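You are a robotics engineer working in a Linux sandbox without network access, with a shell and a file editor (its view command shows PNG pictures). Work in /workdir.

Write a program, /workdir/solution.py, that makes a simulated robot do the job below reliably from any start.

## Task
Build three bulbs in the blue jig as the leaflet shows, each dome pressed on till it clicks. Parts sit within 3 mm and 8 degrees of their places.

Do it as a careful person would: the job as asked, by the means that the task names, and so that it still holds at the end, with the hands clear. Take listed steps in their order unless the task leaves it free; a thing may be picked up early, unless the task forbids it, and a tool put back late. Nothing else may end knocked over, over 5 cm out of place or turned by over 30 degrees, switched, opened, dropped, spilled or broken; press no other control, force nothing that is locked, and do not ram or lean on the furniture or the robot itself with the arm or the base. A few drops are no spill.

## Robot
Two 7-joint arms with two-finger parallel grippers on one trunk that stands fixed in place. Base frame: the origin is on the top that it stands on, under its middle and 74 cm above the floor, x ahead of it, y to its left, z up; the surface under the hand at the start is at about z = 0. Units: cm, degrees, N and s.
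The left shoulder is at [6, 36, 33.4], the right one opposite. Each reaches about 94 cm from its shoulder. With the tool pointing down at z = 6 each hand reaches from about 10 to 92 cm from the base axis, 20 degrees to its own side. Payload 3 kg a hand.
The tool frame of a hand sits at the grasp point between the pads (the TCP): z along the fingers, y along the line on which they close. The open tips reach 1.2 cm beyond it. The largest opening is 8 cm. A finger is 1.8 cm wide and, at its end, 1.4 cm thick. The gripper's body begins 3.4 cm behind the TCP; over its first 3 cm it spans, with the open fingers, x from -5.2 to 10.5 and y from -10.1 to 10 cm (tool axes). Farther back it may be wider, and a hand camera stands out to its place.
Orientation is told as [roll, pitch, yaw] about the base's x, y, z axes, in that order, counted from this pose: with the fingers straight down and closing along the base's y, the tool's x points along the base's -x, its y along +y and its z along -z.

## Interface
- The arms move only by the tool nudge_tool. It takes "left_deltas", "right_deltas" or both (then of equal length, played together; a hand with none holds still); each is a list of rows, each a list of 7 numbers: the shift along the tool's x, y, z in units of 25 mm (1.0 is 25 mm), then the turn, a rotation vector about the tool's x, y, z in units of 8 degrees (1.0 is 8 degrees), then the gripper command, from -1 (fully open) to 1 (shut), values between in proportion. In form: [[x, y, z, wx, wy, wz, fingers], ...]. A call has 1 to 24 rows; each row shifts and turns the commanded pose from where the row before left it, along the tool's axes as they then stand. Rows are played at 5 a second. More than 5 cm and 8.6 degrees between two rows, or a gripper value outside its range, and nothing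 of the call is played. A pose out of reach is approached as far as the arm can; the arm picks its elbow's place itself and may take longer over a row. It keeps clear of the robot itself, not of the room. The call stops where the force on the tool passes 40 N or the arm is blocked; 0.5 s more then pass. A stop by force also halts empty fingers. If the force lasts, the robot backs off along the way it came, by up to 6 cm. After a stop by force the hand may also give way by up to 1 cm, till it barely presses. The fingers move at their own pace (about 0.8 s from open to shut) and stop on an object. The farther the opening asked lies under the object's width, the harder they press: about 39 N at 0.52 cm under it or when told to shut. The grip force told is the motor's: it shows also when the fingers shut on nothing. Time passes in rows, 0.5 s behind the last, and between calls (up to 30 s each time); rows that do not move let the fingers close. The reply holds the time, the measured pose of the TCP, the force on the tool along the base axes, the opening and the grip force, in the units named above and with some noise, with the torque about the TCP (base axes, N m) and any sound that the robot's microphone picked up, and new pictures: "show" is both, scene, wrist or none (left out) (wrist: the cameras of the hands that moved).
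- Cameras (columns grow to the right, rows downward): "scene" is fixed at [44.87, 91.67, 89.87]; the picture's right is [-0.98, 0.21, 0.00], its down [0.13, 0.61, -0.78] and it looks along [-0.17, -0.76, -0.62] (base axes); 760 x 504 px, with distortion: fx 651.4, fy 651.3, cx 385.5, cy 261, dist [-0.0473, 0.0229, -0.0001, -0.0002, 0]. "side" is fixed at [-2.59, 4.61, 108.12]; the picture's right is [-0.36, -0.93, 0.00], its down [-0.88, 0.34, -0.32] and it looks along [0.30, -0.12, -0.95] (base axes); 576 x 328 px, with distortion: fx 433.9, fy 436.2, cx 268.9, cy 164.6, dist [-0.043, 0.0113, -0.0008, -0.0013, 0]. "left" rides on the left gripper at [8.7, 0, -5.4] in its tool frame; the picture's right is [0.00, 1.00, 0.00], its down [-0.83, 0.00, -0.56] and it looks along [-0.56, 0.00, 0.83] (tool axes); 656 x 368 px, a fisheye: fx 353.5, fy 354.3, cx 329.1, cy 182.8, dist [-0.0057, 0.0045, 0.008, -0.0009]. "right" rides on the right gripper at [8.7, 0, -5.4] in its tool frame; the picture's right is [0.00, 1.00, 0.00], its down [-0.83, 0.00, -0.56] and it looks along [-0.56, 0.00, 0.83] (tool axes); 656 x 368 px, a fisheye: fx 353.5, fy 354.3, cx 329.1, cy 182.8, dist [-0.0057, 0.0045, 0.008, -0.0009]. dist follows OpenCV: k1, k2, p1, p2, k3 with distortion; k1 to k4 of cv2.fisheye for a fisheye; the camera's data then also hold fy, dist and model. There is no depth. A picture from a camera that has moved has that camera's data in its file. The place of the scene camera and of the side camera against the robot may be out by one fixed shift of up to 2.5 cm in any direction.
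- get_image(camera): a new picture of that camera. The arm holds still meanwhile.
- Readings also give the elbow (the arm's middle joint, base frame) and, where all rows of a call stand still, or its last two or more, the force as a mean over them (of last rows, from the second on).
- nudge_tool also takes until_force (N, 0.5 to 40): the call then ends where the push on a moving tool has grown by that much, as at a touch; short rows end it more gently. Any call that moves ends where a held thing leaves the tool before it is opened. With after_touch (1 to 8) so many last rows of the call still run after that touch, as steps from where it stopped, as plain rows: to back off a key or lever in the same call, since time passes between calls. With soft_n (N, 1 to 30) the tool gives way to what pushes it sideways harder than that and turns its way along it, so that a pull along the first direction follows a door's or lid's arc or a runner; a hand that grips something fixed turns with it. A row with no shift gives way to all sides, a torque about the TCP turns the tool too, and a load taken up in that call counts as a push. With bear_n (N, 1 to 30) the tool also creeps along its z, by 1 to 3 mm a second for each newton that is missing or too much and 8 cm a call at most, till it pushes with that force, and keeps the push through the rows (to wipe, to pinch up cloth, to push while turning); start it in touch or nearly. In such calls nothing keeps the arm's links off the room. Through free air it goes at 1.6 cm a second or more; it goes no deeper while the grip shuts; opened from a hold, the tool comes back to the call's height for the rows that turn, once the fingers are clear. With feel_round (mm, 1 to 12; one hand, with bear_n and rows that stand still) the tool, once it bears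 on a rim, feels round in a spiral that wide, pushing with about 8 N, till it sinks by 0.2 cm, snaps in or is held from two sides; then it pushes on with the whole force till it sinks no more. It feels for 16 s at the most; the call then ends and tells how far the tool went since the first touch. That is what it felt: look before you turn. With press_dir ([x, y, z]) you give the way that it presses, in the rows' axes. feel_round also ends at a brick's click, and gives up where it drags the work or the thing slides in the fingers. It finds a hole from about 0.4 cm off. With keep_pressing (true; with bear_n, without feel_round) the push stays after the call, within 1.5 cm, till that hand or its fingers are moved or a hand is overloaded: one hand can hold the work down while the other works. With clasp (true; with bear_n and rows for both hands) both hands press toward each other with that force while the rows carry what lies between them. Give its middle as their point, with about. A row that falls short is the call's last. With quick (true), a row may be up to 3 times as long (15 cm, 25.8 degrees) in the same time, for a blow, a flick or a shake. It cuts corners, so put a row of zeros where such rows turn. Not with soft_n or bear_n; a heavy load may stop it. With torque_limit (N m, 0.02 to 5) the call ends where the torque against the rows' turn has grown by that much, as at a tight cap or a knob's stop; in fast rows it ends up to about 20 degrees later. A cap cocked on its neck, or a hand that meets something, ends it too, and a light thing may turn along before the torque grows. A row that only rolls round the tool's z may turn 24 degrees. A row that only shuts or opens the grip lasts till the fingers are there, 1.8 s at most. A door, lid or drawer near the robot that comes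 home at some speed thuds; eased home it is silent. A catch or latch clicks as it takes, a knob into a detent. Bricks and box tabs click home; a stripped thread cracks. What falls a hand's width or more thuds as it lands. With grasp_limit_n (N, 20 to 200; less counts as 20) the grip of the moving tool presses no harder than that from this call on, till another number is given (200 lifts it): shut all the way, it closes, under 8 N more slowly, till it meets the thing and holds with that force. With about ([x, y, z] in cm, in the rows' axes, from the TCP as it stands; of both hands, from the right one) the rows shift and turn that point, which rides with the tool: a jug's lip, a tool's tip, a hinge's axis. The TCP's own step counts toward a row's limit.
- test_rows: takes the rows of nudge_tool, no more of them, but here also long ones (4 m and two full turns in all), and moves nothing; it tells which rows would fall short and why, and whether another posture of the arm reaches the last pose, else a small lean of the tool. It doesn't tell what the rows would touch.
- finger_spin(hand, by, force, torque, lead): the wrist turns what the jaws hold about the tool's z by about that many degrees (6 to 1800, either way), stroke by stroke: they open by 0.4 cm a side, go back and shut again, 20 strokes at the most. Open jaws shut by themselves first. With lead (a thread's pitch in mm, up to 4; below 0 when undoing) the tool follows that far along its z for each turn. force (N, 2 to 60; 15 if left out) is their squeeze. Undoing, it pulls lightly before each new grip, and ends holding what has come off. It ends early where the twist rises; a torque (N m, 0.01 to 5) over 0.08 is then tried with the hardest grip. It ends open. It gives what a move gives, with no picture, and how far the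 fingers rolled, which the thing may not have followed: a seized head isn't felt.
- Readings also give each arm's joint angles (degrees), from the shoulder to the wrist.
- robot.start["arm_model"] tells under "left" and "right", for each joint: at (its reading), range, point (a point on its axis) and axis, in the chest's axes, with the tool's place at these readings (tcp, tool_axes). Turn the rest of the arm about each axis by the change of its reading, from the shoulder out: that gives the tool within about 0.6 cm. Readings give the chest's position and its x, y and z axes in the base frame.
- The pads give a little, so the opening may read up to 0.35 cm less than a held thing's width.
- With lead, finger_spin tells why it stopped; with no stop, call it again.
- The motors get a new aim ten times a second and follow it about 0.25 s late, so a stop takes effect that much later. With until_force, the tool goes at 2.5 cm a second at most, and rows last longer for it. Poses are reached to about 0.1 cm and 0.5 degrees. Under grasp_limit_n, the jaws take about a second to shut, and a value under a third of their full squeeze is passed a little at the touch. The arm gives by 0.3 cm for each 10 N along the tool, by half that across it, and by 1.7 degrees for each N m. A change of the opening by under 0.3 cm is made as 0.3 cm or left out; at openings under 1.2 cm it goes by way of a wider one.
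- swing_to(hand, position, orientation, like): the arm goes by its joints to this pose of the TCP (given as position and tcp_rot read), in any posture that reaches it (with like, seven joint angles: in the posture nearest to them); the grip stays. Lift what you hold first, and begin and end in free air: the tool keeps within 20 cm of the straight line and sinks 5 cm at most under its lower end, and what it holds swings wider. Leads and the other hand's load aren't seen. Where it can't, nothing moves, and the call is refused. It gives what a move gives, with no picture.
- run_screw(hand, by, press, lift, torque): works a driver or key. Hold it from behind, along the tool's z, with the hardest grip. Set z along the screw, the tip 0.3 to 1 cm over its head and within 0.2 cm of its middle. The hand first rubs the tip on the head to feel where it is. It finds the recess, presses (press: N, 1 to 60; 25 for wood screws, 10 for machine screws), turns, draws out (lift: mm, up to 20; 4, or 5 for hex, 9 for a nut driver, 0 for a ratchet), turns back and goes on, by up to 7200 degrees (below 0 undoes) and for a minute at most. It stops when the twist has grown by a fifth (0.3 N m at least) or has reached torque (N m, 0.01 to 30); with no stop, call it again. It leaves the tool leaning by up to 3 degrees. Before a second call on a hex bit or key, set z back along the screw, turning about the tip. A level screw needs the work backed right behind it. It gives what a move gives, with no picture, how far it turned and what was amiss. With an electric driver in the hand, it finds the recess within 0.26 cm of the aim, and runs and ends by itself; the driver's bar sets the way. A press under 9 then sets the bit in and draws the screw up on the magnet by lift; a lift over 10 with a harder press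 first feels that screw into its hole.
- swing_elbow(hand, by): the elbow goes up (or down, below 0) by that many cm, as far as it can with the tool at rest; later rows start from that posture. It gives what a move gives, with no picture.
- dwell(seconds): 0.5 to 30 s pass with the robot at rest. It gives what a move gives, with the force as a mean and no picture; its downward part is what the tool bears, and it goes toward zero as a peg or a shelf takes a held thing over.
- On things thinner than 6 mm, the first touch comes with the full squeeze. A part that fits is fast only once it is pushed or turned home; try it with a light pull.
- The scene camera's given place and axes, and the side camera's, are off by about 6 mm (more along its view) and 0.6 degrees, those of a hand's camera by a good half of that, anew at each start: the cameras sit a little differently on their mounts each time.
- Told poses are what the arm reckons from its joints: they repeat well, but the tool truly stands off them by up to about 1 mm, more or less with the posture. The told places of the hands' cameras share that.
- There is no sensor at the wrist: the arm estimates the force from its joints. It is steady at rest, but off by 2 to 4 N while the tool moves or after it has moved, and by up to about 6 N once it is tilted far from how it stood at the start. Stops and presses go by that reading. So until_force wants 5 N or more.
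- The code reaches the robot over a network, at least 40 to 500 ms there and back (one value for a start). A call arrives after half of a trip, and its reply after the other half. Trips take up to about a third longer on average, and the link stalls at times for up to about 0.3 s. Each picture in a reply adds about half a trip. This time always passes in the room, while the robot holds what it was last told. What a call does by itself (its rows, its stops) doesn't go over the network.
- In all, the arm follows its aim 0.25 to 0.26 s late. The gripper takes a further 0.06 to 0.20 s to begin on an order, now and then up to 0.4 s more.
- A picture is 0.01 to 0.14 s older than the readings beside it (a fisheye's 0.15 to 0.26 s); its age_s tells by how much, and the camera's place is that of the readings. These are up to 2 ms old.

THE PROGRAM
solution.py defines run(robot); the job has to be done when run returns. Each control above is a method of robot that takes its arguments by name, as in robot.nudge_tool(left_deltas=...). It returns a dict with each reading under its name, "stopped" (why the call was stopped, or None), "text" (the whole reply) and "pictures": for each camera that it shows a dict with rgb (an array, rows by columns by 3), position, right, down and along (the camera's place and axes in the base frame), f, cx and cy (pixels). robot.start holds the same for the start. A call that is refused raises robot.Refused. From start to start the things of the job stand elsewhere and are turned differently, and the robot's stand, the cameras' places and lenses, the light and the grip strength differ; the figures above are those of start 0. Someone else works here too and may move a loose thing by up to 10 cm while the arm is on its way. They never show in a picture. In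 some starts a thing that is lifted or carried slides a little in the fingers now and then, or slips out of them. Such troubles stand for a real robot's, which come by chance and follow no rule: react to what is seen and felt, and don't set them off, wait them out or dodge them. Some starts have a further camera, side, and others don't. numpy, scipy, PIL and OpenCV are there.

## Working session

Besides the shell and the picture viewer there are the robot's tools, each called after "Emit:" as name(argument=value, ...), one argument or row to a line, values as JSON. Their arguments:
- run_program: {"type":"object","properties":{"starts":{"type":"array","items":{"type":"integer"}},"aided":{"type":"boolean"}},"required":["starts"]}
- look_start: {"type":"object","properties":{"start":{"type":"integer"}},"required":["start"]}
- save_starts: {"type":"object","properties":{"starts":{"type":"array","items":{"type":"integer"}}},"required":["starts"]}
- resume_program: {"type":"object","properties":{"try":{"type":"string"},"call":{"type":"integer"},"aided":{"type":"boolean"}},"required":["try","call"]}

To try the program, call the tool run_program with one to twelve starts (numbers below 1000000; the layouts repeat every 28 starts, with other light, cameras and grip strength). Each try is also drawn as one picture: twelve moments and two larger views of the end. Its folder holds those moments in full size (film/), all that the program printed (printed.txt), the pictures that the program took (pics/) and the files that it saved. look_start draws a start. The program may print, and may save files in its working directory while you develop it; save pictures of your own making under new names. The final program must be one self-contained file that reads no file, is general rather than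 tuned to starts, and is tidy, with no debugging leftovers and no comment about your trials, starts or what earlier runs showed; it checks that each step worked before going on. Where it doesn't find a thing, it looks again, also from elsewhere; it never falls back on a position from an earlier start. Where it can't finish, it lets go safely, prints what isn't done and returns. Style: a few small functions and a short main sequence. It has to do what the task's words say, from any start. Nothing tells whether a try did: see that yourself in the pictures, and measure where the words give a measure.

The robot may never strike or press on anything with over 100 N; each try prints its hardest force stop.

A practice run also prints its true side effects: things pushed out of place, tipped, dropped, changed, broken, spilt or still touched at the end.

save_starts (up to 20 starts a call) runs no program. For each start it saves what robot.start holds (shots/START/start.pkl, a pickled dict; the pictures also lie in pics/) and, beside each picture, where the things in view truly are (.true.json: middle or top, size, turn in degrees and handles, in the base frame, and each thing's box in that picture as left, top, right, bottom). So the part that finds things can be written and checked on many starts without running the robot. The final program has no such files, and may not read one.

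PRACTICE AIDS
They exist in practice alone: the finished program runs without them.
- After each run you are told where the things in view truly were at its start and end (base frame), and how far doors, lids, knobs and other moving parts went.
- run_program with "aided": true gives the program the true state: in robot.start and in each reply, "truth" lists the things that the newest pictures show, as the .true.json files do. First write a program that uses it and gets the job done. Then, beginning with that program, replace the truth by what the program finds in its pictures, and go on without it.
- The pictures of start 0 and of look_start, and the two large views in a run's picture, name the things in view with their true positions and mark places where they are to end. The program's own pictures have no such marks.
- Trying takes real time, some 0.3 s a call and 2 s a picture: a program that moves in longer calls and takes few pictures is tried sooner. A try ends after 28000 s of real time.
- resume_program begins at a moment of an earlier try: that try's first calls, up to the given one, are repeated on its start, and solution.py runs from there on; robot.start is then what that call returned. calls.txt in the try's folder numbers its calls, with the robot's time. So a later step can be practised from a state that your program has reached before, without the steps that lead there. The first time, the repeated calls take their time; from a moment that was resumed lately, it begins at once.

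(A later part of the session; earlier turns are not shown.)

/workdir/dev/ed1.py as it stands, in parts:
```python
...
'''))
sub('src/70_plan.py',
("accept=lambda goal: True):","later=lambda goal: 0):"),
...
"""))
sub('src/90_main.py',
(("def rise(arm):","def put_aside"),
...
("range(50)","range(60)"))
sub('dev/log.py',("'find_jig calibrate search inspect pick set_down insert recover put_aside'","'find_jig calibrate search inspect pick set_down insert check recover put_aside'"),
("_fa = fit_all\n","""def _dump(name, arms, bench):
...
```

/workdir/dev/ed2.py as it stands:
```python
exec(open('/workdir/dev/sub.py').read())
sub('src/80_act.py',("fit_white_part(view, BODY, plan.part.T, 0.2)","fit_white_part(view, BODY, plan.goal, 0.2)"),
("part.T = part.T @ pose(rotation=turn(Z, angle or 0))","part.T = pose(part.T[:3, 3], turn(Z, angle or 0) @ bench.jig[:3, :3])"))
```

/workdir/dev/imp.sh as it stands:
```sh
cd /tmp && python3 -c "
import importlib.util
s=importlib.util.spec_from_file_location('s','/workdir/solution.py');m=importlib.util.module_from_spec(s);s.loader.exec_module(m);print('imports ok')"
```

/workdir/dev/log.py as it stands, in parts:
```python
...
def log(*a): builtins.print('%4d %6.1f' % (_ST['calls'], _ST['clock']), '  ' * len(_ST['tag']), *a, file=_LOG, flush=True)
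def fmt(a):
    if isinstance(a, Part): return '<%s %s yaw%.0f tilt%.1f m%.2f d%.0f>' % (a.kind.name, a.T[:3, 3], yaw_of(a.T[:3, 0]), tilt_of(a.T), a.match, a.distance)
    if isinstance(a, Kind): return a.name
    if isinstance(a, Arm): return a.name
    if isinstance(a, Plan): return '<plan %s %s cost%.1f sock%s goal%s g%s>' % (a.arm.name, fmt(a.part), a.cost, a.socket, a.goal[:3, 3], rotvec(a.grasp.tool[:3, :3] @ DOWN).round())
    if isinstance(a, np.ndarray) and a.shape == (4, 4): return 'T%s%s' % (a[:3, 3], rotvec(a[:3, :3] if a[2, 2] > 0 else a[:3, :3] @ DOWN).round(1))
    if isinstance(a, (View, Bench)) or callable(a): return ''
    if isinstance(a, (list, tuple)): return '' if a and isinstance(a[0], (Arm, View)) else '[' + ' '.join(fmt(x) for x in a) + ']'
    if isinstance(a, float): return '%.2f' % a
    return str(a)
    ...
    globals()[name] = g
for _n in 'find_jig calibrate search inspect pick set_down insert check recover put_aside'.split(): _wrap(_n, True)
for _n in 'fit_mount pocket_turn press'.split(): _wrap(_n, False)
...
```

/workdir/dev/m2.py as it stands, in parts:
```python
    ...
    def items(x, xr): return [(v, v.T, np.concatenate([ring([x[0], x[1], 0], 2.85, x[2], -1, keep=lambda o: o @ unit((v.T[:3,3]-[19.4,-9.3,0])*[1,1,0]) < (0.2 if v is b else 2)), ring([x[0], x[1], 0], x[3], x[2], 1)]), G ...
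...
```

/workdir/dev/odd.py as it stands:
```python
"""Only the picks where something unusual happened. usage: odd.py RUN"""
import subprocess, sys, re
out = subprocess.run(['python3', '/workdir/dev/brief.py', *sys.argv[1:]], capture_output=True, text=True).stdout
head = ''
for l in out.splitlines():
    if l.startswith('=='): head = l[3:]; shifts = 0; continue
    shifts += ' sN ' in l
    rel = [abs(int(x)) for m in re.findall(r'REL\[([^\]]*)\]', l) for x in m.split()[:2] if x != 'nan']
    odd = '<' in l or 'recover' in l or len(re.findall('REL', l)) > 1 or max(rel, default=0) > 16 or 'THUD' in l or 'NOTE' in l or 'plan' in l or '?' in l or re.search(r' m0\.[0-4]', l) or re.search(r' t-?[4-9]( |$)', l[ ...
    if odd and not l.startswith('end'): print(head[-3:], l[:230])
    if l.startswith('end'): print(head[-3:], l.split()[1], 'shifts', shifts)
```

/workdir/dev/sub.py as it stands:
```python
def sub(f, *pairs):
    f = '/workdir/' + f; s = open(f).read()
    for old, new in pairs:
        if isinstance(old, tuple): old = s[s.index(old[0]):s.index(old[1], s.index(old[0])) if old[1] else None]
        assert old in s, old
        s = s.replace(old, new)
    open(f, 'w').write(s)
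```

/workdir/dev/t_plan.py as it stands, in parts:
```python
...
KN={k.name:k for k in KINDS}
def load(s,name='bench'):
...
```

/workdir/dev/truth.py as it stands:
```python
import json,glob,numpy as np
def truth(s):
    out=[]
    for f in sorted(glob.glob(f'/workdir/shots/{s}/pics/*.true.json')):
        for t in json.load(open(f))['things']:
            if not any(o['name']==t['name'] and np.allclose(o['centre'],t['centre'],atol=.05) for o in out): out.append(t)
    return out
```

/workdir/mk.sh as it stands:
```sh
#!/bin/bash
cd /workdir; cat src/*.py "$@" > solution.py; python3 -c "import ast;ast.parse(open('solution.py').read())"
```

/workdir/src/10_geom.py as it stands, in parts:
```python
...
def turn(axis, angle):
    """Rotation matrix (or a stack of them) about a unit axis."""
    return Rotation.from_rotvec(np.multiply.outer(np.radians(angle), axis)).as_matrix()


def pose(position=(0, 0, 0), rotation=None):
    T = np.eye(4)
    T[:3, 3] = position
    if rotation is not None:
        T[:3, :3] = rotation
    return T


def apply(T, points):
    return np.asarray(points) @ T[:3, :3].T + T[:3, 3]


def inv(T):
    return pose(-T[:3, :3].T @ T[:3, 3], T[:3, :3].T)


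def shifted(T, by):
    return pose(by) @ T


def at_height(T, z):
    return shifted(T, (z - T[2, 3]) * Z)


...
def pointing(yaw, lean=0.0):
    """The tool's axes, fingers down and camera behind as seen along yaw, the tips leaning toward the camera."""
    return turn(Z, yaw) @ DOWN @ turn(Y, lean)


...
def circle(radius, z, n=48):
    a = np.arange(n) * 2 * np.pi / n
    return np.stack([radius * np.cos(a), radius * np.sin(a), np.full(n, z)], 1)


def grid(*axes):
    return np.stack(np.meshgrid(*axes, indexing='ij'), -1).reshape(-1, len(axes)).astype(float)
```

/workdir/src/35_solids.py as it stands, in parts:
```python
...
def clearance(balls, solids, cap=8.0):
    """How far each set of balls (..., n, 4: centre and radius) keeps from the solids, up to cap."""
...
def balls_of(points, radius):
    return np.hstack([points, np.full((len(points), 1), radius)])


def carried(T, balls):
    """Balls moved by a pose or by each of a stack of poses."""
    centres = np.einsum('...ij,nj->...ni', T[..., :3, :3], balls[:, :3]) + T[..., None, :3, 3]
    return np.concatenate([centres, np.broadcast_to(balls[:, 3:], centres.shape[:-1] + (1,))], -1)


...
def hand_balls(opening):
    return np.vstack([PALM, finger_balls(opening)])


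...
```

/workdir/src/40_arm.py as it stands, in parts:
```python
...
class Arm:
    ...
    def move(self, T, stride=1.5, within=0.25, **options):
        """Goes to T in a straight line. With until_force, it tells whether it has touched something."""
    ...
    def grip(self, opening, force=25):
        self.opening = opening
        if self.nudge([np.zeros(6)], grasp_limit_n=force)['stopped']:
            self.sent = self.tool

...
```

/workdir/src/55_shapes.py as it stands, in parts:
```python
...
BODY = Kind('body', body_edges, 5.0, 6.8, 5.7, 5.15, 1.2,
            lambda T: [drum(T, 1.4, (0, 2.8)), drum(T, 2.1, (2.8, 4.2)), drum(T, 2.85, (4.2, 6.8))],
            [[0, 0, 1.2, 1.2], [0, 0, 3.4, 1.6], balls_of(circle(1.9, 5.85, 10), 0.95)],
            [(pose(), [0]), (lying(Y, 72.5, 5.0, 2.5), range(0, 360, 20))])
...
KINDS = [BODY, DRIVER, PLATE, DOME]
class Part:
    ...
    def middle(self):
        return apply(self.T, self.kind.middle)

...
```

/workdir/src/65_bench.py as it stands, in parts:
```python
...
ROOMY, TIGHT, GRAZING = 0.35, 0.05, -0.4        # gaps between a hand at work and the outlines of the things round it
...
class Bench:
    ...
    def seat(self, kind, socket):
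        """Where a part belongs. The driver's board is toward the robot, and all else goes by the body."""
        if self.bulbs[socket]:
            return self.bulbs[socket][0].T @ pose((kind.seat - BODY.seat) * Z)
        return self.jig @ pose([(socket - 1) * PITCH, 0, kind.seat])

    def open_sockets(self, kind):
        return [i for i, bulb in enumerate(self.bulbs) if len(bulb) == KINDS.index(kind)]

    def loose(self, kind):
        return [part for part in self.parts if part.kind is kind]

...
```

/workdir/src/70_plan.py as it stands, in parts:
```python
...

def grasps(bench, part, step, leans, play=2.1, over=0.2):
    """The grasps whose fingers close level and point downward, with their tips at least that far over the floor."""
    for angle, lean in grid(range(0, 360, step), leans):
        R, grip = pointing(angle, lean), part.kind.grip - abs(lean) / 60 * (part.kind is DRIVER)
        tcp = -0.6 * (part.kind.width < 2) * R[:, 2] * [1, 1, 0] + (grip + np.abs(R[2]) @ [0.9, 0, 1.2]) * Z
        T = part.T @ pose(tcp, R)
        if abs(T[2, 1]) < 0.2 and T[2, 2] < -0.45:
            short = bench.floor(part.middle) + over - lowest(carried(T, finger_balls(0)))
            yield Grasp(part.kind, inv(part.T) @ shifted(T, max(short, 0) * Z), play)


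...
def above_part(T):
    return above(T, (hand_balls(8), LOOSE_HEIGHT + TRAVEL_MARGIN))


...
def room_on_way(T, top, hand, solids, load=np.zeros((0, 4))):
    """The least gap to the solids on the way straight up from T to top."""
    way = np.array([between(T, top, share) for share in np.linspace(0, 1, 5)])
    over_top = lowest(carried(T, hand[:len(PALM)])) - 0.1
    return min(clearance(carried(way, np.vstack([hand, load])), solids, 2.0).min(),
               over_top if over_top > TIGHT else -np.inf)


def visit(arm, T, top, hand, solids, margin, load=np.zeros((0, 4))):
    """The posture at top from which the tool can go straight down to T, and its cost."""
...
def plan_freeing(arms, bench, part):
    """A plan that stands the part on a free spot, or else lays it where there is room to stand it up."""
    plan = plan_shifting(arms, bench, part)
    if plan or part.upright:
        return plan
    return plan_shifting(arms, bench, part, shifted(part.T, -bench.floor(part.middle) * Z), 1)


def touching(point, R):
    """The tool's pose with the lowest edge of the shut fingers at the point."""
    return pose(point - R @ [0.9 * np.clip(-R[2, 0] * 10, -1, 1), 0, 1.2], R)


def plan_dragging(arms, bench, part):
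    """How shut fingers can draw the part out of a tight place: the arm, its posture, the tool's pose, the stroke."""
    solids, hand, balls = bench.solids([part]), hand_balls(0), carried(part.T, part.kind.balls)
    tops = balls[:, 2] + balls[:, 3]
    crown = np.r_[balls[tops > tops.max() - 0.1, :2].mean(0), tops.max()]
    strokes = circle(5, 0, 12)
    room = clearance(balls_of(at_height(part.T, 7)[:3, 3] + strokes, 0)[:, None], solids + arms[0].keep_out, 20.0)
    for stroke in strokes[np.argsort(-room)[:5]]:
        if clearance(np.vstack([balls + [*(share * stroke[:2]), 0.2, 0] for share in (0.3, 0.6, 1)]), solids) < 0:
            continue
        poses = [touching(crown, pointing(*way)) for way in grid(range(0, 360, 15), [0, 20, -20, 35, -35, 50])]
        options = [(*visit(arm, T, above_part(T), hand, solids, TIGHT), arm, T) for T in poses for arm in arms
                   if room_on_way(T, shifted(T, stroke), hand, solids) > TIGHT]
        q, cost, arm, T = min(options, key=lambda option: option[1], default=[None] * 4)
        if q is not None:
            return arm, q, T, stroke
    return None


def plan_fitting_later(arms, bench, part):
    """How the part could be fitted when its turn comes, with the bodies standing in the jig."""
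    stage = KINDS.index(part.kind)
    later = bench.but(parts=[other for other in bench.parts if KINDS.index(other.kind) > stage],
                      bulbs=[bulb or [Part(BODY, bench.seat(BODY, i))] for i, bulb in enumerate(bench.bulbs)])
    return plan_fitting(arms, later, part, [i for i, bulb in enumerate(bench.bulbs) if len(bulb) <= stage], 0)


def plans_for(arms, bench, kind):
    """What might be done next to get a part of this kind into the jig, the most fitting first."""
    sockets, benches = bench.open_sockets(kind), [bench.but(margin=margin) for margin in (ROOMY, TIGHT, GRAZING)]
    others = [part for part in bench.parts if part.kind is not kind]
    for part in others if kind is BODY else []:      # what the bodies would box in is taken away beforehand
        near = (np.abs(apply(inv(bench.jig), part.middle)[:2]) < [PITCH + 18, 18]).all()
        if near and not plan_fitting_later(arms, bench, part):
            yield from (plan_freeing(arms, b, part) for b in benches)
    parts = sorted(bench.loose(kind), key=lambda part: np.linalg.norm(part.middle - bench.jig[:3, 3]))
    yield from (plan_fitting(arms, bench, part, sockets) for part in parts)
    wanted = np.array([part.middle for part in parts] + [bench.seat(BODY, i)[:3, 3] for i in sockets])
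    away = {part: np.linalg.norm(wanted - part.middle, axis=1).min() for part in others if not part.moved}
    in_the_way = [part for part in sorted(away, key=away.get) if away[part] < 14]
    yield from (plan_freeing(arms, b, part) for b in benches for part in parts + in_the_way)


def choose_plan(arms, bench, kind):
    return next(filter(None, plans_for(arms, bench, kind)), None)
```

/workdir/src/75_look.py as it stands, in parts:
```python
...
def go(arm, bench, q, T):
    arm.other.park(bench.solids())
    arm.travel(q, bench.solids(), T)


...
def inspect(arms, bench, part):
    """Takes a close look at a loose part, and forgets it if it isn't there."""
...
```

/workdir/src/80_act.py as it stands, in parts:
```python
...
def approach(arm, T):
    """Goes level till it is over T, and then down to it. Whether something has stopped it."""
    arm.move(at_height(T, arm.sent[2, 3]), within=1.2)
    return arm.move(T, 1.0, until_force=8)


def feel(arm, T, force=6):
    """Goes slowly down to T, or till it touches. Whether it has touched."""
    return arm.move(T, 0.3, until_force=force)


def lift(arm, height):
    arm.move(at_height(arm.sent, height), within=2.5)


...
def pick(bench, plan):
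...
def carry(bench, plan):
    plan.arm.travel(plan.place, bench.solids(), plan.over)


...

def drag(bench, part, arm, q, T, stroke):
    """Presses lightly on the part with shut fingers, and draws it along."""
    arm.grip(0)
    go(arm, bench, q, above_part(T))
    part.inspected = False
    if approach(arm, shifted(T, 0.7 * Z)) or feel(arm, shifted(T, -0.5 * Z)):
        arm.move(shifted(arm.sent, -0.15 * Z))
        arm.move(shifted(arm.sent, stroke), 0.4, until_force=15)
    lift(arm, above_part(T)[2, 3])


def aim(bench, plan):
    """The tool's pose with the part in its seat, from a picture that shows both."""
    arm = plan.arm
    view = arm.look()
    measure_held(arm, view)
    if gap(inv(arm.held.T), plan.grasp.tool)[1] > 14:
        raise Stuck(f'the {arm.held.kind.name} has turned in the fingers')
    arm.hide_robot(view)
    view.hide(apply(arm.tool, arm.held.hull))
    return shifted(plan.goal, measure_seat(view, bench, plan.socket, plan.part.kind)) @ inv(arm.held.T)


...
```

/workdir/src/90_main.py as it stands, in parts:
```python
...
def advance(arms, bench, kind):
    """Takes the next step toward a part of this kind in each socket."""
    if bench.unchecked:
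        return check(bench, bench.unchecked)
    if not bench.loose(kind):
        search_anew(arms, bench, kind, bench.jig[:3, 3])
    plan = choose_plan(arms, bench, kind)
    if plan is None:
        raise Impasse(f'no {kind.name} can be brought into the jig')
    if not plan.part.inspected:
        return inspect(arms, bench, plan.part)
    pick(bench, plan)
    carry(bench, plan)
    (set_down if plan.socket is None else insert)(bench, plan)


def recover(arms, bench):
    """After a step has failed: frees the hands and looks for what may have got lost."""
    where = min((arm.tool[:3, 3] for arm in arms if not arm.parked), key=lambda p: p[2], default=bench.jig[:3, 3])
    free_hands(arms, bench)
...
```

```bash
cd /workdir && python3 - <<'EOF'
exec(open('/workdir/dev/sub.py').read())
sub('src/70_plan.py',
("def grasps(bench, part, step",'''class Stroke:
    """An arm that draws a part along with shut fingers: its posture, the tool's pose on the part, and the shift."""

    def __init__(self, cost, arm, part, posture, start, shift):
        self.cost, self.arm, self.part = cost, arm, part
        self.posture, self.start, self.shift = posture, start, shift


def grasps(bench, part, step'''),
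(("def plan_dragging(","def plan_fitting_later("),'''def plan_dragging(arms, bench, part):
    """A stroke that draws the part out of a place that is too tight for a grasp."""
    if part.kind.width > 2 and part.upright:
        return None
    solids, hand, balls = bench.solids([part]), hand_balls(0), carried(part.T, part.kind.balls)
    tops = balls[:, 2] + balls[:, 3]
    crown = np.r_[balls[tops > tops.max() - 0.1, :2].mean(0), tops.max()]
    starts = [touching(crown, pointing(*angles)) for angles in grid(range(0, 360, 15), [0, 20, -20, 35, -35, 50])]
    shifts = circle(5, 0, 12)
    room = clearance(balls_of(part.middle * [1, 1, 0] + 7 * Z + shifts, 0)[:, None], solids + arms[0].keep_out, 20.0)
    for shift in shifts[np.argsort(-room)[:5]]:
        if clearance(np.vstack([balls + [*(share * shift[:2]), 0.2, 0] for share in (0.3, 0.6, 1)]), solids) > 0:
            visits = [(*visit(arm, T, above_part(T), hand, solids, TIGHT), arm, T) for T in starts for arm in arms
                      if room_on_way(T, shifted(T, shift), hand, solids) > TIGHT]
            strokes = [Stroke(cost, arm, part, q, T, shift) for q, cost, arm, T in visits if q is not None]
            if strokes:
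                return min(strokes, key=lambda stroke: stroke.cost)
    return None


'''),
("""    for part in others if kind is BODY else []:      # what the bodies would box in is taken away beforehand
""","""    yield from (plan_dragging(arms, bench, part) for part in bench.parts if len(part.missed) > 3)
    for part in others if kind is BODY else []:      # what the bodies would box in is taken away beforehand
"""),
("""            yield from (plan_freeing(arms, b, part) for b in benches)
""","""            yield from (plan_freeing(arms, b, part) for b in benches)
            yield plan_dragging(arms, bench, part)
"""),
("""for b in benches for part in parts + in_the_way)
""","""for b in benches for part in parts + in_the_way)
    yield from (plan_dragging(arms, bench, part) for part in parts)
"""))
sub('src/80_act.py',
(("def drag(","def aim("),'''def drag(bench, stroke):
    """Presses lightly on the part with shut fingers, and draws it along."""
    arm, part, top = stroke.arm, stroke.part, above_part(stroke.start)
    part.inspected, part.missed = False, []
    arm.grip(0)
    go(arm, bench, stroke.posture, top)
    if approach(arm, shifted(stroke.start, 0.7 * Z)) or feel(arm, shifted(stroke.start, -0.5 * Z)):
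        arm.move(shifted(arm.sent, -0.1 * Z))
        feel(arm, shifted(arm.sent, stroke.shift), 10)
    lift(arm, top[2, 3])


'''))
sub('src/90_main.py',
("""        return inspect(arms, bench, plan.part)
    pick(bench, plan)
    carry(bench, plan)
    (set_down if plan.socket is None else insert)(bench, plan)
""","""        inspect(arms, bench, plan.part)
    elif isinstance(plan, Stroke):
        drag(bench, plan)
        inspect(arms, bench, plan.part)
    else:
        pick(bench, plan)
        carry(bench, plan)
        (set_down if plan.socket is None else insert)(bench, plan)
"""))
sub('dev/log.py',("pick set_down insert check recover put_aside'","pick set_down insert check recover put_aside drag'"),
("    if isinstance(a, Kind): return a.name\n","    if isinstance(a, Kind): return a.name\n    if isinstance(a, Stroke): return '<stroke %s %s %s %s>' % (a.arm.name, fmt(a.part), fmt(a.start), a.shift)\n"))
EOF
grep -n "recover" dev/brief.py dev/odd.py | cut -c1-200; cat dev/sub.py
```

```text
dev/brief.py:25:        elif s.split()[0] in ('search', 'put_aside', 'recover', 'NO', 'NOTE'): cur += ' ' + (s[5:] if s.startswith('NOTE') else s.split()[0])
dev/odd.py:9:    odd = '<' in l or 'recover' in l or len(re.findall('REL', l)) > 1 or max(rel, default=0) > 16 or 'THUD' in l or 'NOTE' in l or 'plan' in l or '?' in l or re.search(r' m0\.[0-4]', l) o
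def sub(f, *pairs):
    f = '/workdir/' + f; s = open(f).read()
    for old, new in pairs:
        if isinstance(old, tuple): old = s[s.index(old[0]):s.index(old[1], s.index(old[0])) if old[1] else None]
        assert old in s, old
        s = s.replace(old, new)
    open(f, 'w').write(s)
```

```bash
cd /workdir && sed -i "s/('search', 'put_aside', 'recover', 'NO', 'NOTE')/('search', 'put_aside', 'recover', 'NO', 'NOTE', 'drag')/" dev/brief.py && sed -i "s/odd = '<' in l or/odd = '<' in l or 'drag' in l or/" dev/odd.py && ./mk.sh dev/log.py && bash dev/imp.sh && cat > /tmp/a.py <<'EOF'
import sys; sys.argv=['x']; __name__='x'
exec(open('/workdir/dev/t_plan.py').read())
rows={k.name:[] for k in KINDS}; J=[]
for s in [*range(56,80),136,81,82,83]:
    f=sorted(glob.glob(f'/workdir/runs/*_start{s}/bench.pkl'))[-1]; d=pickle.load(open(f,'rb')); J.append(d['jig'][:2,3].round())
    for n,T,m,dd in d['parts']:
        p=apply(T,KN[n].middle); rows[n].append([min(np.hypot(p[0]-6,p[1]-36),np.hypot(p[0]-6,p[1]+36)),np.hypot(*p[:2]),p[0],p[0]-d['jig'][0,3],p[1]-d['jig'][1,3],min(np.linalg.norm(apply(T2,KN[n2].middle)[:2]-p[:2]) for n2,T2,_,_ in d['parts'] if T2 is not T)])
for n,r in rows.items():
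    r=np.array(r); print(n,'base',np.sort(r[:,0])[:5].round(1),'mast',np.sort(r[:,1])[:3].round(1),'x',r[:,2].min().round(),r[:,2].max().round(),'dx',r[:,3].min().round(),r[:,3].max().round(),'dy',r[:,4].min().round(),r[:,4].max().round(),'nn',np.sort(r[:,5])[:4].round(1))
print(np.array(J).T)
EOF
python3 /tmp/a.py
```

```text
imports ok
body base [13.3 13.7 13.9 14.8 15.2] mast [10.2 12.4 12.8] x 2.0 51.0 dx -25.0 22.0 dy -6.0 46.0 nn [3.9 5.7 5.8 5.9]
driver base [11.4 11.8 12.2 12.7 14.2] mast [10.6 11.8 14.6] x 8.0 53.0 dx -22.0 24.0 dy -10.0 50.0 nn [2.6 2.6 4.  4. ]
plate base [12.7 12.8 13.1 13.1 13.3] mast [11.9 12.3 12.4] x 2.0 48.0 dx -27.0 22.0 dy -51.0 7.0 nn [7.8 8.3 8.6 8.6]
dome base [15.2 15.3 15.6 15.8 16. ] mast [13.4 17.  17.9] x 3.0 52.0 dx -26.0 23.0 dy -50.0 12.0 nn [6.7 7.9 8.6 8.7]
[[ 29.  29.  29.  29.  29.  24.  29.  29.  29.  29.  29.  29.  29.  29.  24.  29.  29.  29.  24.  29.  29.  29.  29.  29.  29.  29.  28.  29.]
 [-13. -23.   7.  -3. -13. -18. -43.   7. -43. -13. -13. -53. -13. -38.   2. -38. -43. -13. -58. -43. -23.  14. -13.  -3.  -3. -13.  -5. -23.]]
```

```bash
cd /workdir && cat > dev/t_mix.py <<'EOF'
# new layouts: the parts of one layout (relative to its jig), jittered, at another stand of the robot
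import sys; A=sys.argv[1:]; sys.argv=sys.argv[:1]; __name__='x'
exec(open('/workdir/dev/t_plan.py').read())
def mixed(seed):
    rng=np.random.default_rng(seed); s=int(rng.choice([*range(56,80),136,81,82,83]))
    arms,b,d=load(s); shift=np.array([0,rng.choice(np.arange(-58,15,5))-b.jig[1,3],0]); M=pose(shift)
    b.jig=M@b.jig; b.tray=None if b.tray is None else M@b.tray; b.fixed=[(A@inv(M),h) for A,h in b.fixed]
    parts=b.parts; b.parts=[]
    for p in parts:
        T0=M@p.T
        for k in range(200):
            c=apply(T0,p.kind.middle); on=c[2]-apply(p.kind.rests[0][0],p.kind.middle)[2]>.3 and p.upright
            to=c+np.r_[rng.normal(0,2+k/10,2),0]*(not on or k>0)
            p.T=pose(to,turn(Z,rng.uniform(0,360)))@pose(-c)@T0
            if on and k>0: p.T=at_height(p.T,0)
            near=min(np.linalg.norm(p.middle[:2]-a.base[:2]) for a in arms)
            if near>{'body':13.3,'driver':11.4,'plate':12.7,'dome':15}[p.kind.name] and np.hypot(*p.middle[:2])>10.5 and 2<p.middle[0]<53 and abs(p.middle[1]-b.jig[1,3])<51 and clearance(carried(shifted(p.T,(.7 if on and not k else .05)*Z),p.kind.balls),b.solids()[:None])>(0 if on and not k else 1.2): break
        b.parts.append(p)
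    return arms,b,s
def simulate(arms,b):
    out=[]
    for kind in KINDS:
      for _ in range(16):
        if not b.open_sockets(kind): break
        t=time.process_time(); p=choose_plan(arms,b,kind); dt=time.process_time()-t; dt=' %.0fs'%dt if dt>15 else ''
        if p is None:
            part=b.loose(kind)[0]; out.append('FAIL %s%s up%d%s socks%s'%(kind.name,part.middle[:2].round(),part.upright,dt,b.open_sockets(kind))); b.parts.remove(part); k=b.open_sockets(kind)[0]; part.T=b.seat(kind,k); b.bulbs[k].append(part); continue
        if isinstance(p,Stroke):
            out.append('DRAG%s%s'%(p.part.kind.name[:2],p.part.middle[:2].round())+dt); p.part.T=shifted(p.part.T,p.shift*(.4 if p.part.kind is BODY else .9)); continue
        out.append(('.' if p.socket is not None else 's')+dt)
        p.part.T=p.goal; p.part.moved=True
        if p.socket is not None: b.parts.remove(p.part); p.part.T=b.seat(kind,p.socket); b.bulbs[p.socket].append(p.part)
      else: out.append('LOOP')
    return ''.join(out)
if A and A[0].isdigit():
  for seed in map(int,A):
    arms,b,s=mixed(seed); t0=time.process_time(); y=b.jig[1,3]
    print(seed,s%28,round(y),simulate(arms,b),'%.0fs'%(time.process_time()-t0),flush=True)
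EOF
(timeout 570 python3 dev/t_mix.py $(seq 0 2 78) > /tmp/mx1.txt 2>&1 &); timeout 570 python3 dev/t_mix.py $(seq 1 2 79) > /tmp/mx2.txt 2>&1; sleep 3; cat /tmp/mx1.txt /tmp/mx2.txt | wc -l;  cat /tmp/mx1.txt /tmp/mx2.txt | grep -E "FAIL|DRAG|LOOP|Error|[0-9]s.*[0-9]s"
```

```text
34
20 24 -38 s..sDRAGbo[ 17. -26.]ssDRAGbo[ 17. -24.]DRAGbo[ 16. -22.]s.......... 41s
```

```bash
cd /workdir && tail -3 /tmp/mx1.txt; (nice timeout 3000 python3 dev/t_mix.py $(seq 40 140) > /tmp/mx3.txt 2>&1 &) ; cp solution.py /tmp/sol_026.py; bash dev/imp.sh
```

```text
38 6 -23 ss............ 8s
40 15 -8 ............ 5s
42 2 -3 ............ 4s
imports ok
```

Emit:
run_program(
  starts=[219,164,165,166,167,168,169,170,171,172,173,174],
  aided=true,
)

```text
start 219: the program ran to its end; ended at 972 s after 578 calls; force stops 0; side effects: none; picture: runs/026_start219/film.png
truly, at the start (base frame, cm): bulb body middle [41.9, 32.2, 3.4], turned 151.0 degrees; bulb driver middle [38.0, 46.5, 1.5], turned -89.0 degrees; diode plate middle [16.7, -7.2, 0.7], turned 81.0 degrees; bulb body middle [10.8, 6.4, 3.4], turned 156.0 degrees; bulb driver middle [32.6, 12.4, 0.5], turned -150.0 degrees; diode plate middle [19.2, -38.1, 0.7], turned 48.0 degrees; bulb body middle [35.3, -10.0, 2.0], turned 111.0 degrees; bulb driver middle [22.7, 3.0, 1.5], turned -116.0 degrees; diode plate middle [23.1, -22.7, 0.7], turned 180.0 degrees; opal dome middle [44.3, -10.6, 2.1], turned 152.0 degrees; opal dome middle [41.3, -26.6, 2.1], turned 7.0 degrees; opal dome middle [32.9, -40.9, 2.1], turned 69.0 degrees; leaflet middle [61.5, -9.2, 13.3], turned -92.0 degrees; scrap tray middle [32.2, 56.0, 1.5], turned -90.0 degrees
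truly, at the end (base frame, cm): bulb body middle [29.2, -3.0, 4.6], turned 89.0 degrees; diode plate middle [29.2, -3.0, 7.8], turned 109.0 degrees; bulb body middle [29.2, 5.8, 4.6], turned 91.0 degrees; bulb driver middle [29.2, -3.0, 5.5], turned -90.0 degrees; diode plate middle [29.2, 5.8, 7.8], turned 19.0 degrees; bulb body middle [29.2, -11.8, 4.6], turned 91.0 degrees; bulb driver middle [29.2, -11.8, 5.5], turned -90.0 degrees; diode plate middle [29.1, -11.8, 7.8], turned -150.0 degrees; opal dome middle [29.2, 5.8, 9.4], turned -177.0 degrees; opal dome middle [29.2, -11.8, 9.4], turned -23.0 degrees; opal dome middle [29.2, -3.0, 9.4], turned 157.0 degrees

start 164: the program ran to its end; ended at 854 s after 502 calls; force stops 0; side effects: none; picture: runs/026_start164/film.png
truly, at the start (base frame, cm): bulb body middle [42.9, 19.4, 3.4], turned -34.0 degrees; bulb driver middle [10.7, 19.6, 1.5], turned -134.0 degrees; diode plate middle [16.0, -16.7, 0.7], turned 126.0 degrees; bulb body middle [24.3, -2.3, 3.4], turned 74.0 degrees; bulb driver middle [12.6, -7.6, 1.5], turned 43.0 degrees; diode plate middle [42.1, -14.0, 0.7], turned -38.0 degrees; bulb body middle [23.4, 11.4, 2.0], turned 16.0 degrees; bulb driver middle [17.6, 24.8, 1.5], turned -137.0 degrees; diode plate middle [24.0, -33.0, 0.7], turned -172.0 degrees; opal dome middle [24.9, -24.5, 2.1], turned -85.0 degrees; opal dome middle [39.0, 1.9, 2.1], turned -48.0 degrees; opal dome middle [40.7, -34.3, 2.1], turned -95.0 degrees; leaflet middle [59.1, 3.1, 13.3], turned -90.0 degrees
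truly, at the end (base frame, cm): bulb body middle [29.2, -11.8, 4.6], turned -89.0 degrees; bulb driver middle [29.2, -3.0, 5.5], turned -88.0 degrees; diode plate middle [29.2, -3.0, 7.8], turned 158.0 degrees; bulb body middle [29.2, -3.0, 4.6], turned 92.0 degrees; bulb driver middle [29.2, 5.8, 5.5], turned -89.0 degrees; diode plate middle [29.2, -11.8, 7.8], turned -64.0 degrees; bulb body middle [29.2, 5.8, 4.6], turned 90.0 degrees; bulb driver middle [29.2, -11.8, 5.5], turned -89.0 degrees; diode plate middle [29.1, 5.8, 7.8], turned -113.0 degrees; opal dome middle [29.2, -3.0, 9.4], turned -84.0 degrees; opal dome middle [29.2, -11.8, 9.4], turned 46.0 degrees; opal dome middle [29.2, 5.8, 9.4], turned -64.0 degrees

start 165: the program ran to its end; ended at 667 s after 415 calls; force stops 0; side effects: none; picture: runs/026_start165/film.png
truly, at the start (base frame, cm): bulb body middle [42.6, 6.4, 3.4], turned -44.0 degrees; bulb driver middle [44.5, 14.9, 1.5], turned 13.0 degrees; diode plate middle [44.5, -40.6, 0.7], turned 63.0 degrees; bulb body middle [27.7, 21.8, 4.0], turned -75.0 degrees; bulb driver middle [13.8, -8.3, 1.5], turned -159.0 degrees; diode plate middle [37.9, -57.1, 0.7], turned -150.0 degrees; bulb body middle [28.1, 8.0, 4.0], turned -3.0 degrees; bulb driver middle [19.9, -3.2, 1.5], turned -171.0 degrees; diode plate middle [27.7, -36.8, 0.7], turned 146.0 degrees; opal dome middle [16.1, -21.5, 2.1], turned -81.0 degrees; opal dome middle [23.1, -60.2, 2.1], turned -152.0 degrees; opal dome middle [40.8, -15.3, 2.1], turned 160.0 degrees; leaflet middle [59.9, -12.9, 13.3], turned -95.0 degrees; scrap tray middle [32.2, 46.0, 1.5], turned -90.0 degrees
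truly, at the end (base frame, cm): bulb body middle [29.2, -13.0, 4.6], turned -91.0 degrees; bulb driver middle [29.2, -4.2, 5.5], turned -91.0 degrees; diode plate middle [29.2, -13.0, 7.8], turned 92.0 degrees; bulb body middle [29.2, -21.8, 4.6], turned -90.0 degrees; bulb driver middle [29.2, -21.8, 5.5], turned -90.0 degrees; diode plate middle [29.2, -21.8, 7.8], turned -91.0 degrees; bulb body middle [29.2, -4.2, 4.6], turned -91.0 degrees; bulb driver middle [29.2, -13.0, 5.5], turned -90.0 degrees; diode plate middle [29.3, -4.2, 7.8], turned -125.0 degrees; opal dome middle [29.2, -4.2, 9.4], turned -22.0 degrees; opal dome middle [29.2, -21.8, 9.4], turned -62.0 degrees; opal dome middle [29.2, -13.0, 9.4], turned 160.0 degrees

start 166: the program ran to its end; ended at 681 s after 428 calls; force stops 0; side effects: none; picture: runs/026_start166/film.png
truly, at the start (base frame, cm): bulb body middle [25.2, 14.7, 4.0], turned -139.0 degrees; bulb driver middle [25.4, 36.5, 2.1], turned 29.0 degrees; diode plate middle [11.9, -21.7, 0.7], turned -49.0 degrees; bulb body middle [45.6, 35.5, 3.4], turned 104.0 degrees; bulb driver middle [31.2, 24.8, 2.1], turned -107.0 degrees; diode plate middle [47.9, -36.4, 0.7], turned 168.0 degrees; bulb body middle [14.9, 6.4, 3.4], turned -133.0 degrees; bulb driver middle [18.1, 29.1, 1.5], turned -149.0 degrees; diode plate middle [24.6, -35.2, 0.7], turned -79.0 degrees; opal dome middle [19.1, -10.4, 2.1], turned 85.0 degrees; opal dome middle [36.4, -1.7, 2.1], turned 129.0 degrees; opal dome middle [37.8, -16.7, 2.1], turned 58.0 degrees; leaflet middle [54.1, -8.2, 13.3], turned -92.0 degrees; scrap tray middle [32.2, 56.0, 1.5], turned -90.0 degrees
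truly, at the end (base frame, cm): bulb body middle [29.2, -3.0, 4.6], turned -91.0 degrees; bulb driver middle [29.2, -11.8, 5.5], turned -88.0 degrees; diode plate middle [29.3, -11.8, 7.8], turned -17.0 degrees; bulb body middle [29.2, -11.8, 4.6], turned 91.0 degrees; diode plate middle [29.2, 5.7, 7.8], turned -161.0 degrees; bulb body middle [29.2, 5.8, 4.6], turned -90.0 degrees; bulb driver middle [29.2, -3.0, 5.5], turned -92.0 degrees; diode plate middle [29.3, -3.0, 7.8], turned 10.0 degrees; opal dome middle [29.2, -11.8, 9.4], turned 26.0 degrees; opal dome middle [29.2, 5.8, 9.4], turned -171.0 degrees; opal dome middle [29.2, -3.0, 9.4], turned -4.0 degrees

start 167: the program ran to its end; ended at 848 s after 494 calls; force stops 0; side effects: none; picture: runs/026_start167/film.png
truly, at the start (base frame, cm): bulb body middle [42.7, 6.7, 3.4], turned 121.0 degrees; bulb driver middle [37.7, 3.4, 0.5], turned 94.0 degrees; diode plate middle [23.3, -44.1, 0.7], turned -134.0 degrees; bulb body middle [32.2, 23.3, 3.4], turned 148.0 degrees; bulb driver middle [15.1, 8.3, 1.5], turned 34.0 degrees; diode plate middle [35.7, -41.6, 0.7], turned 179.0 degrees; bulb body middle [28.7, -3.0, 4.0], turned 111.0 degrees; bulb driver middle [43.2, -12.8, 1.5], turned -143.0 degrees; diode plate middle [27.6, -64.0, 0.7], turned 73.0 degrees; opal dome middle [17.2, -22.8, 2.1], turned -26.0 degrees; opal dome middle [39.8, -26.7, 2.1], turned -23.0 degrees; opal dome middle [50.8, -51.3, 2.1], turned 17.0 degrees; leaflet middle [59.6, -20.2, 13.3], turned -89.0 degrees
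truly, at the end (base frame, cm): bulb body middle [29.2, -31.8, 4.6], turned 89.0 degrees; bulb driver middle [29.2, -31.8, 5.5], turned -91.0 degrees; diode plate middle [29.2, -14.2, 7.8], turned -134.0 degrees; bulb body middle [29.2, -23.0, 4.6], turned 90.0 degrees; diode plate middle [29.2, -31.9, 7.8], turned -152.0 degrees; bulb body middle [29.2, -14.2, 4.6], turned 90.0 degrees; bulb driver middle [29.2, -23.0, 5.5], turned -90.0 degrees; diode plate middle [29.2, -23.0, 7.8], turned 134.0 degrees; opal dome middle [29.2, -23.0, 9.4], turned -56.0 degrees; opal dome middle [29.2, -14.2, 9.4], turned 98.0 degrees; opal dome middle [29.2, -31.8, 9.4], turned 46.0 degrees

start 168: the program ran to its end; ended at 864 s after 491 calls; force stops 0; side effects: none; picture: runs/026_start168/film.png
truly, at the start (base frame, cm): bulb body middle [48.7, 8.7, 3.4], turned -147.0 degrees; bulb driver middle [7.5, 7.7, 1.5], turned -10.0 degrees; diode plate middle [20.5, -26.7, 0.7], turned -174.0 degrees; bulb body middle [22.2, 26.7, 4.0], turned 54.0 degrees; bulb driver middle [29.5, 19.6, 2.1], turned 80.0 degrees; diode plate middle [19.6, -49.1, 0.7], turned -68.0 degrees; bulb body middle [19.4, -9.3, 3.4], turned -141.0 degrees; bulb driver middle [25.8, 13.8, 2.1], turned 21.0 degrees; diode plate middle [15.1, -62.6, 0.7], turned 139.0 degrees; opal dome middle [33.4, -32.1, 2.1], turned -107.0 degrees; opal dome middle [42.2, -12.7, 2.1], turned -163.0 degrees; opal dome middle [34.9, -53.4, 2.1], turned -72.0 degrees; leaflet middle [59.6, -18.6, 13.3], turned -92.0 degrees
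truly, at the end (base frame, cm): bulb body middle [29.2, -13.0, 4.6], turned -91.0 degrees; bulb driver middle [29.3, -21.8, 5.5], turned -91.0 degrees; diode plate middle [29.2, -13.0, 7.8], turned -115.0 degrees; bulb body middle [29.2, -21.8, 4.6], turned -91.0 degrees; bulb driver middle [29.2, -13.0, 5.5], turned -91.0 degrees; diode plate middle [29.2, -4.2, 7.8], turned 143.0 degrees; bulb body middle [29.2, -4.2, 4.6], turned -89.0 degrees; bulb driver middle [29.2, -4.2, 5.5], turned -89.0 degrees; diode plate middle [29.2, -21.9, 7.8], turned -72.0 degrees; opal dome middle [29.2, -4.2, 9.4], turned -47.0 degrees; opal dome middle [29.2, -13.0, 9.4], turned 166.0 degrees; opal dome middle [29.2, -21.8, 9.4], turned -42.0 degrees

start 169: the program ran to its end; ended at 786 s after 483 calls; force stops 0; side effects: none; picture: runs/026_start169/film.png
truly, at the start (base frame, cm): bulb body middle [18.4, 4.2, 3.4], turned -85.0 degrees; bulb driver middle [46.6, -21.0, 1.5], turned 167.0 degrees; diode plate middle [40.2, -25.3, 0.7], turned -142.0 degrees; bulb body middle [42.6, 3.5, 3.4], turned -177.0 degrees; bulb driver middle [9.1, 14.7, 1.5], turned -56.0 degrees; diode plate middle [20.0, -54.0, 0.7], turned -141.0 degrees; bulb body middle [26.6, 21.5, 3.4], turned 66.0 degrees; bulb driver middle [28.0, 6.6, 2.1], turned 98.0 degrees; diode plate middle [19.1, -32.5, 0.7], turned -147.0 degrees; opal dome middle [15.4, -23.4, 2.1], turned 173.0 degrees; opal dome middle [41.5, -41.4, 2.1], turned -128.0 degrees; opal dome middle [30.9, -41.4, 2.1], turned 59.0 degrees; leaflet middle [60.1, -16.6, 13.3], turned -86.0 degrees
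truly, at the end (base frame, cm): bulb body middle [29.2, -14.2, 4.6], turned -89.0 degrees; bulb driver middle [29.2, -14.2, 5.5], turned -89.0 degrees; diode plate middle [29.2, -14.2, 7.8], turned -78.0 degrees; bulb body middle [29.2, -23.0, 4.6], turned 89.0 degrees; diode plate middle [29.2, -31.8, 7.8], turned -81.0 degrees; bulb body middle [29.2, -31.8, 4.6], turned -91.0 degrees; diode plate middle [29.2, -23.1, 7.8], turned -180.0 degrees; opal dome middle [29.2, -14.2, 9.4], turned -125.0 degrees; opal dome middle [29.2, -31.8, 9.4], turned -69.0 degrees; opal dome middle [29.2, -23.0, 9.4], turned 146.0 degrees

start 170: the program ran to its end; ended at 817 s after 522 calls; force stops 0; side effects: none; picture: runs/026_start170/film.png
truly, at the start (base frame, cm): bulb body middle [50.8, 42.7, 3.4], turned -103.0 degrees; bulb driver middle [32.4, 30.1, 2.1], turned 158.0 degrees; diode plate middle [43.4, 5.6, 0.7], turned 179.0 degrees; bulb body middle [50.4, 30.8, 3.4], turned -31.0 degrees; bulb driver middle [42.1, 38.6, 1.5], turned 39.0 degrees; diode plate middle [12.4, 1.2, 0.7], turned 20.0 degrees; bulb body middle [13.4, 24.8, 3.4], turned 113.0 degrees; bulb driver middle [41.7, 53.8, 1.5], turned 53.0 degrees; diode plate middle [2.4, -23.8, 0.7], turned 141.0 degrees; opal dome middle [38.9, -4.0, 2.1], turned -25.0 degrees; opal dome middle [21.4, -9.4, 2.1], turned 52.0 degrees; opal dome middle [28.6, -26.1, 2.1], turned -102.0 degrees; scrap tray middle [32.2, 66.0, 1.5], turned -90.0 degrees; leaflet middle [59.9, 2.4, 13.3], turned -93.0 degrees
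truly, at the end (base frame, cm): bulb body middle [29.2, 7.0, 4.6], turned -90.0 degrees; bulb driver middle [29.2, 15.8, 5.5], turned -90.0 degrees; diode plate middle [29.1, 7.0, 7.8], turned -151.0 degrees; bulb body middle [29.2, -1.8, 4.6], turned -90.0 degrees; diode plate middle [29.2, 15.8, 7.8], turned -104.0 degrees; bulb body middle [29.2, 15.8, 4.6], turned 90.0 degrees; bulb driver middle [29.2, 7.0, 5.5], turned -90.0 degrees; diode plate middle [29.2, -1.8, 7.8], turned -163.0 degrees; opal dome middle [29.2, 7.0, 9.4], turned 5.0 degrees; opal dome middle [29.2, -1.8, 9.4], turned 82.0 degrees; opal dome middle [29.2, 15.8, 9.4], turned -71.0 degrees

start 171: the program ran to its end; ended at 796 s after 420 calls; force stops 0; side effects: none; picture: runs/026_start171/film.png
truly, at the start (base frame, cm): bulb body middle [28.5, 25.9, 4.0], turned 14.0 degrees; bulb driver middle [26.9, 40.4, 1.5], turned 130.0 degrees; diode plate middle [23.2, 3.9, 0.7], turned -101.0 degrees; bulb body middle [12.9, 0.5, 3.4], turned 83.0 degrees; bulb driver middle [41.3, 7.8, 1.5], turned 111.0 degrees; diode plate middle [14.8, -10.5, 0.7], turned -103.0 degrees; bulb body middle [46.4, 23.8, 3.4], turned -1.0 degrees; bulb driver middle [40.5, 33.7, 1.5], turned -28.0 degrees; diode plate middle [44.9, -17.3, 0.7], turned 164.0 degrees; opal dome middle [27.0, -22.8, 2.1], turned 172.0 degrees; opal dome middle [23.9, -49.5, 2.1], turned -53.0 degrees; opal dome middle [17.4, -23.4, 2.1], turned 172.0 degrees; leaflet middle [62.2, -12.6, 13.3], turned -90.0 degrees
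truly, at the end (base frame, cm): bulb body middle [29.2, 5.8, 4.6], turned 92.0 degrees; bulb driver middle [29.2, -3.0, 5.5], turned -90.0 degrees; diode plate middle [29.2, 5.8, 7.8], turned 142.0 degrees; bulb body middle [29.2, -11.8, 4.6], turned 90.0 degrees; bulb driver middle [29.2, -11.9, 5.5], turned -90.0 degrees; diode plate middle [29.2, -11.8, 7.8], turned -102.0 degrees; bulb body middle [29.2, -3.0, 4.6], turned -90.0 degrees; bulb driver middle [29.2, 5.8, 5.5], turned -88.0 degrees; diode plate middle [29.2, -3.1, 7.8], turned 165.0 degrees; opal dome middle [29.2, -11.8, 9.4], turned 142.0 degrees; opal dome middle [29.2, 5.8, 9.4], turned 70.0 degrees; opal dome middle [29.2, -3.0, 9.4], turned -157.0 degrees

start 172: the program ran to its end; ended at 1008 s after 603 calls; force stops 0; side effects: none; picture: runs/026_start172/film.png
truly, at the start (base frame, cm): bulb body middle [39.4, -4.5, 3.4], turned 85.0 degrees; bulb driver middle [28.4, 24.3, 2.1], turned 84.0 degrees; diode plate middle [21.1, -38.9, 0.7], turned 30.0 degrees; bulb body middle [22.6, 9.9, 4.0], turned -180.0 degrees; bulb driver middle [16.3, 4.3, 1.5], turned 129.0 degrees; diode plate middle [39.1, -58.5, 0.7], turned 56.0 degrees; bulb body middle [16.0, -9.3, 3.4], turned -91.0 degrees; bulb driver middle [33.1, -5.1, 1.5], turned 110.0 degrees; diode plate middle [30.5, -46.3, 0.7], turned -91.0 degrees; opal dome middle [40.2, -22.1, 2.1], turned -43.0 degrees; opal dome middle [6.9, -16.5, 2.1], turned -79.0 degrees; opal dome middle [39.9, -37.2, 2.1], turned -161.0 degrees; leaflet middle [56.1, -0.2, 13.3], turned -90.0 degrees
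truly, at the end (base frame, cm): bulb body middle [29.2, -13.0, 4.6], turned 89.0 degrees; bulb driver middle [29.2, -13.0, 5.5], turned -91.0 degrees; diode plate middle [29.2, -4.2, 7.8], turned -60.0 degrees; bulb body middle [29.2, -4.2, 4.6], turned 90.0 degrees; bulb driver middle [29.2, -4.2, 5.5], turned -90.0 degrees; diode plate middle [29.2, -21.8, 7.8], turned 116.0 degrees; bulb body middle [29.2, -21.8, 4.6], turned 91.0 degrees; bulb driver middle [29.2, -21.8, 5.5], turned -91.0 degrees; diode plate middle [29.2, -13.0, 7.8], turned -31.0 degrees; opal dome middle [29.2, -13.0, 9.4], turned -73.0 degrees; opal dome middle [29.2, -4.2, 9.4], turned -50.0 degrees; opal dome middle [29.2, -21.8, 9.4], turned -72.0 degrees

start 173: the program ran to its end; ended at 2030 s after 653 calls; force stops 3, the hardest at 40 N; side effects: none; picture: runs/026_start173/film.png
truly, at the start (base frame, cm): bulb body middle [33.1, 26.3, 3.4], turned -43.0 degrees; bulb driver middle [31.0, -3.7, 1.5], turned -27.0 degrees; diode plate middle [46.0, -52.9, 0.7], turned 176.0 degrees; bulb body middle [8.0, -14.3, 3.4], turned 58.0 degrees; bulb driver middle [19.1, 22.4, 2.1], turned 50.0 degrees; diode plate middle [36.4, -51.3, 0.7], turned 94.0 degrees; bulb body middle [2.2, 17.5, 3.4], turned -175.0 degrees; bulb driver middle [35.8, -1.0, 1.5], turned 153.0 degrees; diode plate middle [5.3, -23.0, 0.7], turned 170.0 degrees; opal dome middle [38.6, -25.4, 2.1], turned 163.0 degrees; opal dome middle [36.1, -34.8, 2.1], turned -164.0 degrees; opal dome middle [19.0, -57.9, 2.1], turned 136.0 degrees; leaflet middle [56.3, -16.3, 13.3], turned -91.0 degrees
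truly, at the end (base frame, cm): bulb body middle [24.2, -26.8, 4.6], turned 89.0 degrees; bulb driver middle [24.2, -18.0, 5.5], turned -89.0 degrees; diode plate middle [46.0, -52.9, 0.7], turned 176.0 degrees; bulb body middle [24.2, -9.2, 4.6], turned 90.0 degrees; bulb driver middle [54.9, 26.1, 1.5], turned -30.0 degrees; diode plate middle [36.4, -51.3, 0.7], turned 94.0 degrees; bulb body middle [24.2, -18.0, 4.6], turned 91.0 degrees; bulb driver middle [24.2, -9.2, 5.5], turned -90.0 degrees; diode plate middle [5.3, -23.0, 0.7], turned 170.0 degrees; opal dome middle [38.6, -25.4, 2.1], turned 163.0 degrees; opal dome middle [36.1, -34.8, 2.1], turned -164.0 degrees; opal dome middle [19.0, -57.9, 2.1], turned 136.0 degrees; scrap tray middle [27.2, 41.0, 1.5], turned -90.0 degrees; leaflet middle [55.1, 68.0, 13.3], turned -90.0 degrees; leaflet middle [56.3, -16.3, 13.3], turned -91.0 degrees

start 174: the program ran to its end; ended at 797 s after 488 calls; force stops 0; side effects: none; picture: runs/026_start174/film.png
truly, at the start (base frame, cm): bulb body middle [34.7, -24.6, 4.0], turned -144.0 degrees; bulb driver middle [21.9, -15.8, 2.1], turned 125.0 degrees; diode plate middle [17.1, -82.9, 0.7], turned -119.0 degrees; bulb body middle [12.7, -22.3, 3.4], turned 27.0 degrees; bulb driver middle [35.3, -46.5, 1.5], turned 53.0 degrees; diode plate middle [28.2, -76.5, 0.7], turned -6.0 degrees; bulb body middle [42.5, -41.5, 3.4], turned 72.0 degrees; bulb driver middle [34.8, -35.3, 1.5], turned 122.0 degrees; diode plate middle [35.6, -61.5, 0.7], turned -163.0 degrees; opal dome middle [17.7, -67.1, 2.1], turned -142.0 degrees; opal dome middle [45.7, -82.4, 2.1], turned 3.0 degrees; opal dome middle [33.5, -90.7, 2.1], turned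 75.0 degrees; leaflet middle [61.1, -30.9, 13.3], turned -92.0 degrees; scrap tray middle [32.2, 16.0, 1.5], turned -90.0 degrees
truly, at the end (base frame, cm): bulb body middle [29.2, -43.0, 4.6], turned 90.0 degrees; diode plate middle [29.1, -51.8, 7.8], turned -87.0 degrees; bulb body middle [29.2, -51.8, 4.6], turned 92.0 degrees; diode plate middle [29.2, -34.2, 7.8], turned 51.0 degrees; bulb body middle [29.2, -34.2, 4.6], turned 90.0 degrees; bulb driver middle [29.2, -43.0, 5.5], turned -90.0 degrees; diode plate middle [29.2, -42.9, 7.8], turned -163.0 degrees; opal dome middle [29.2, -43.0, 9.4], turned -113.0 degrees; opal dome middle [29.2, -51.8, 9.4], turned 35.0 degrees; opal dome middle [29.2, -34.2, 9.4], turned 105.0 degrees
```

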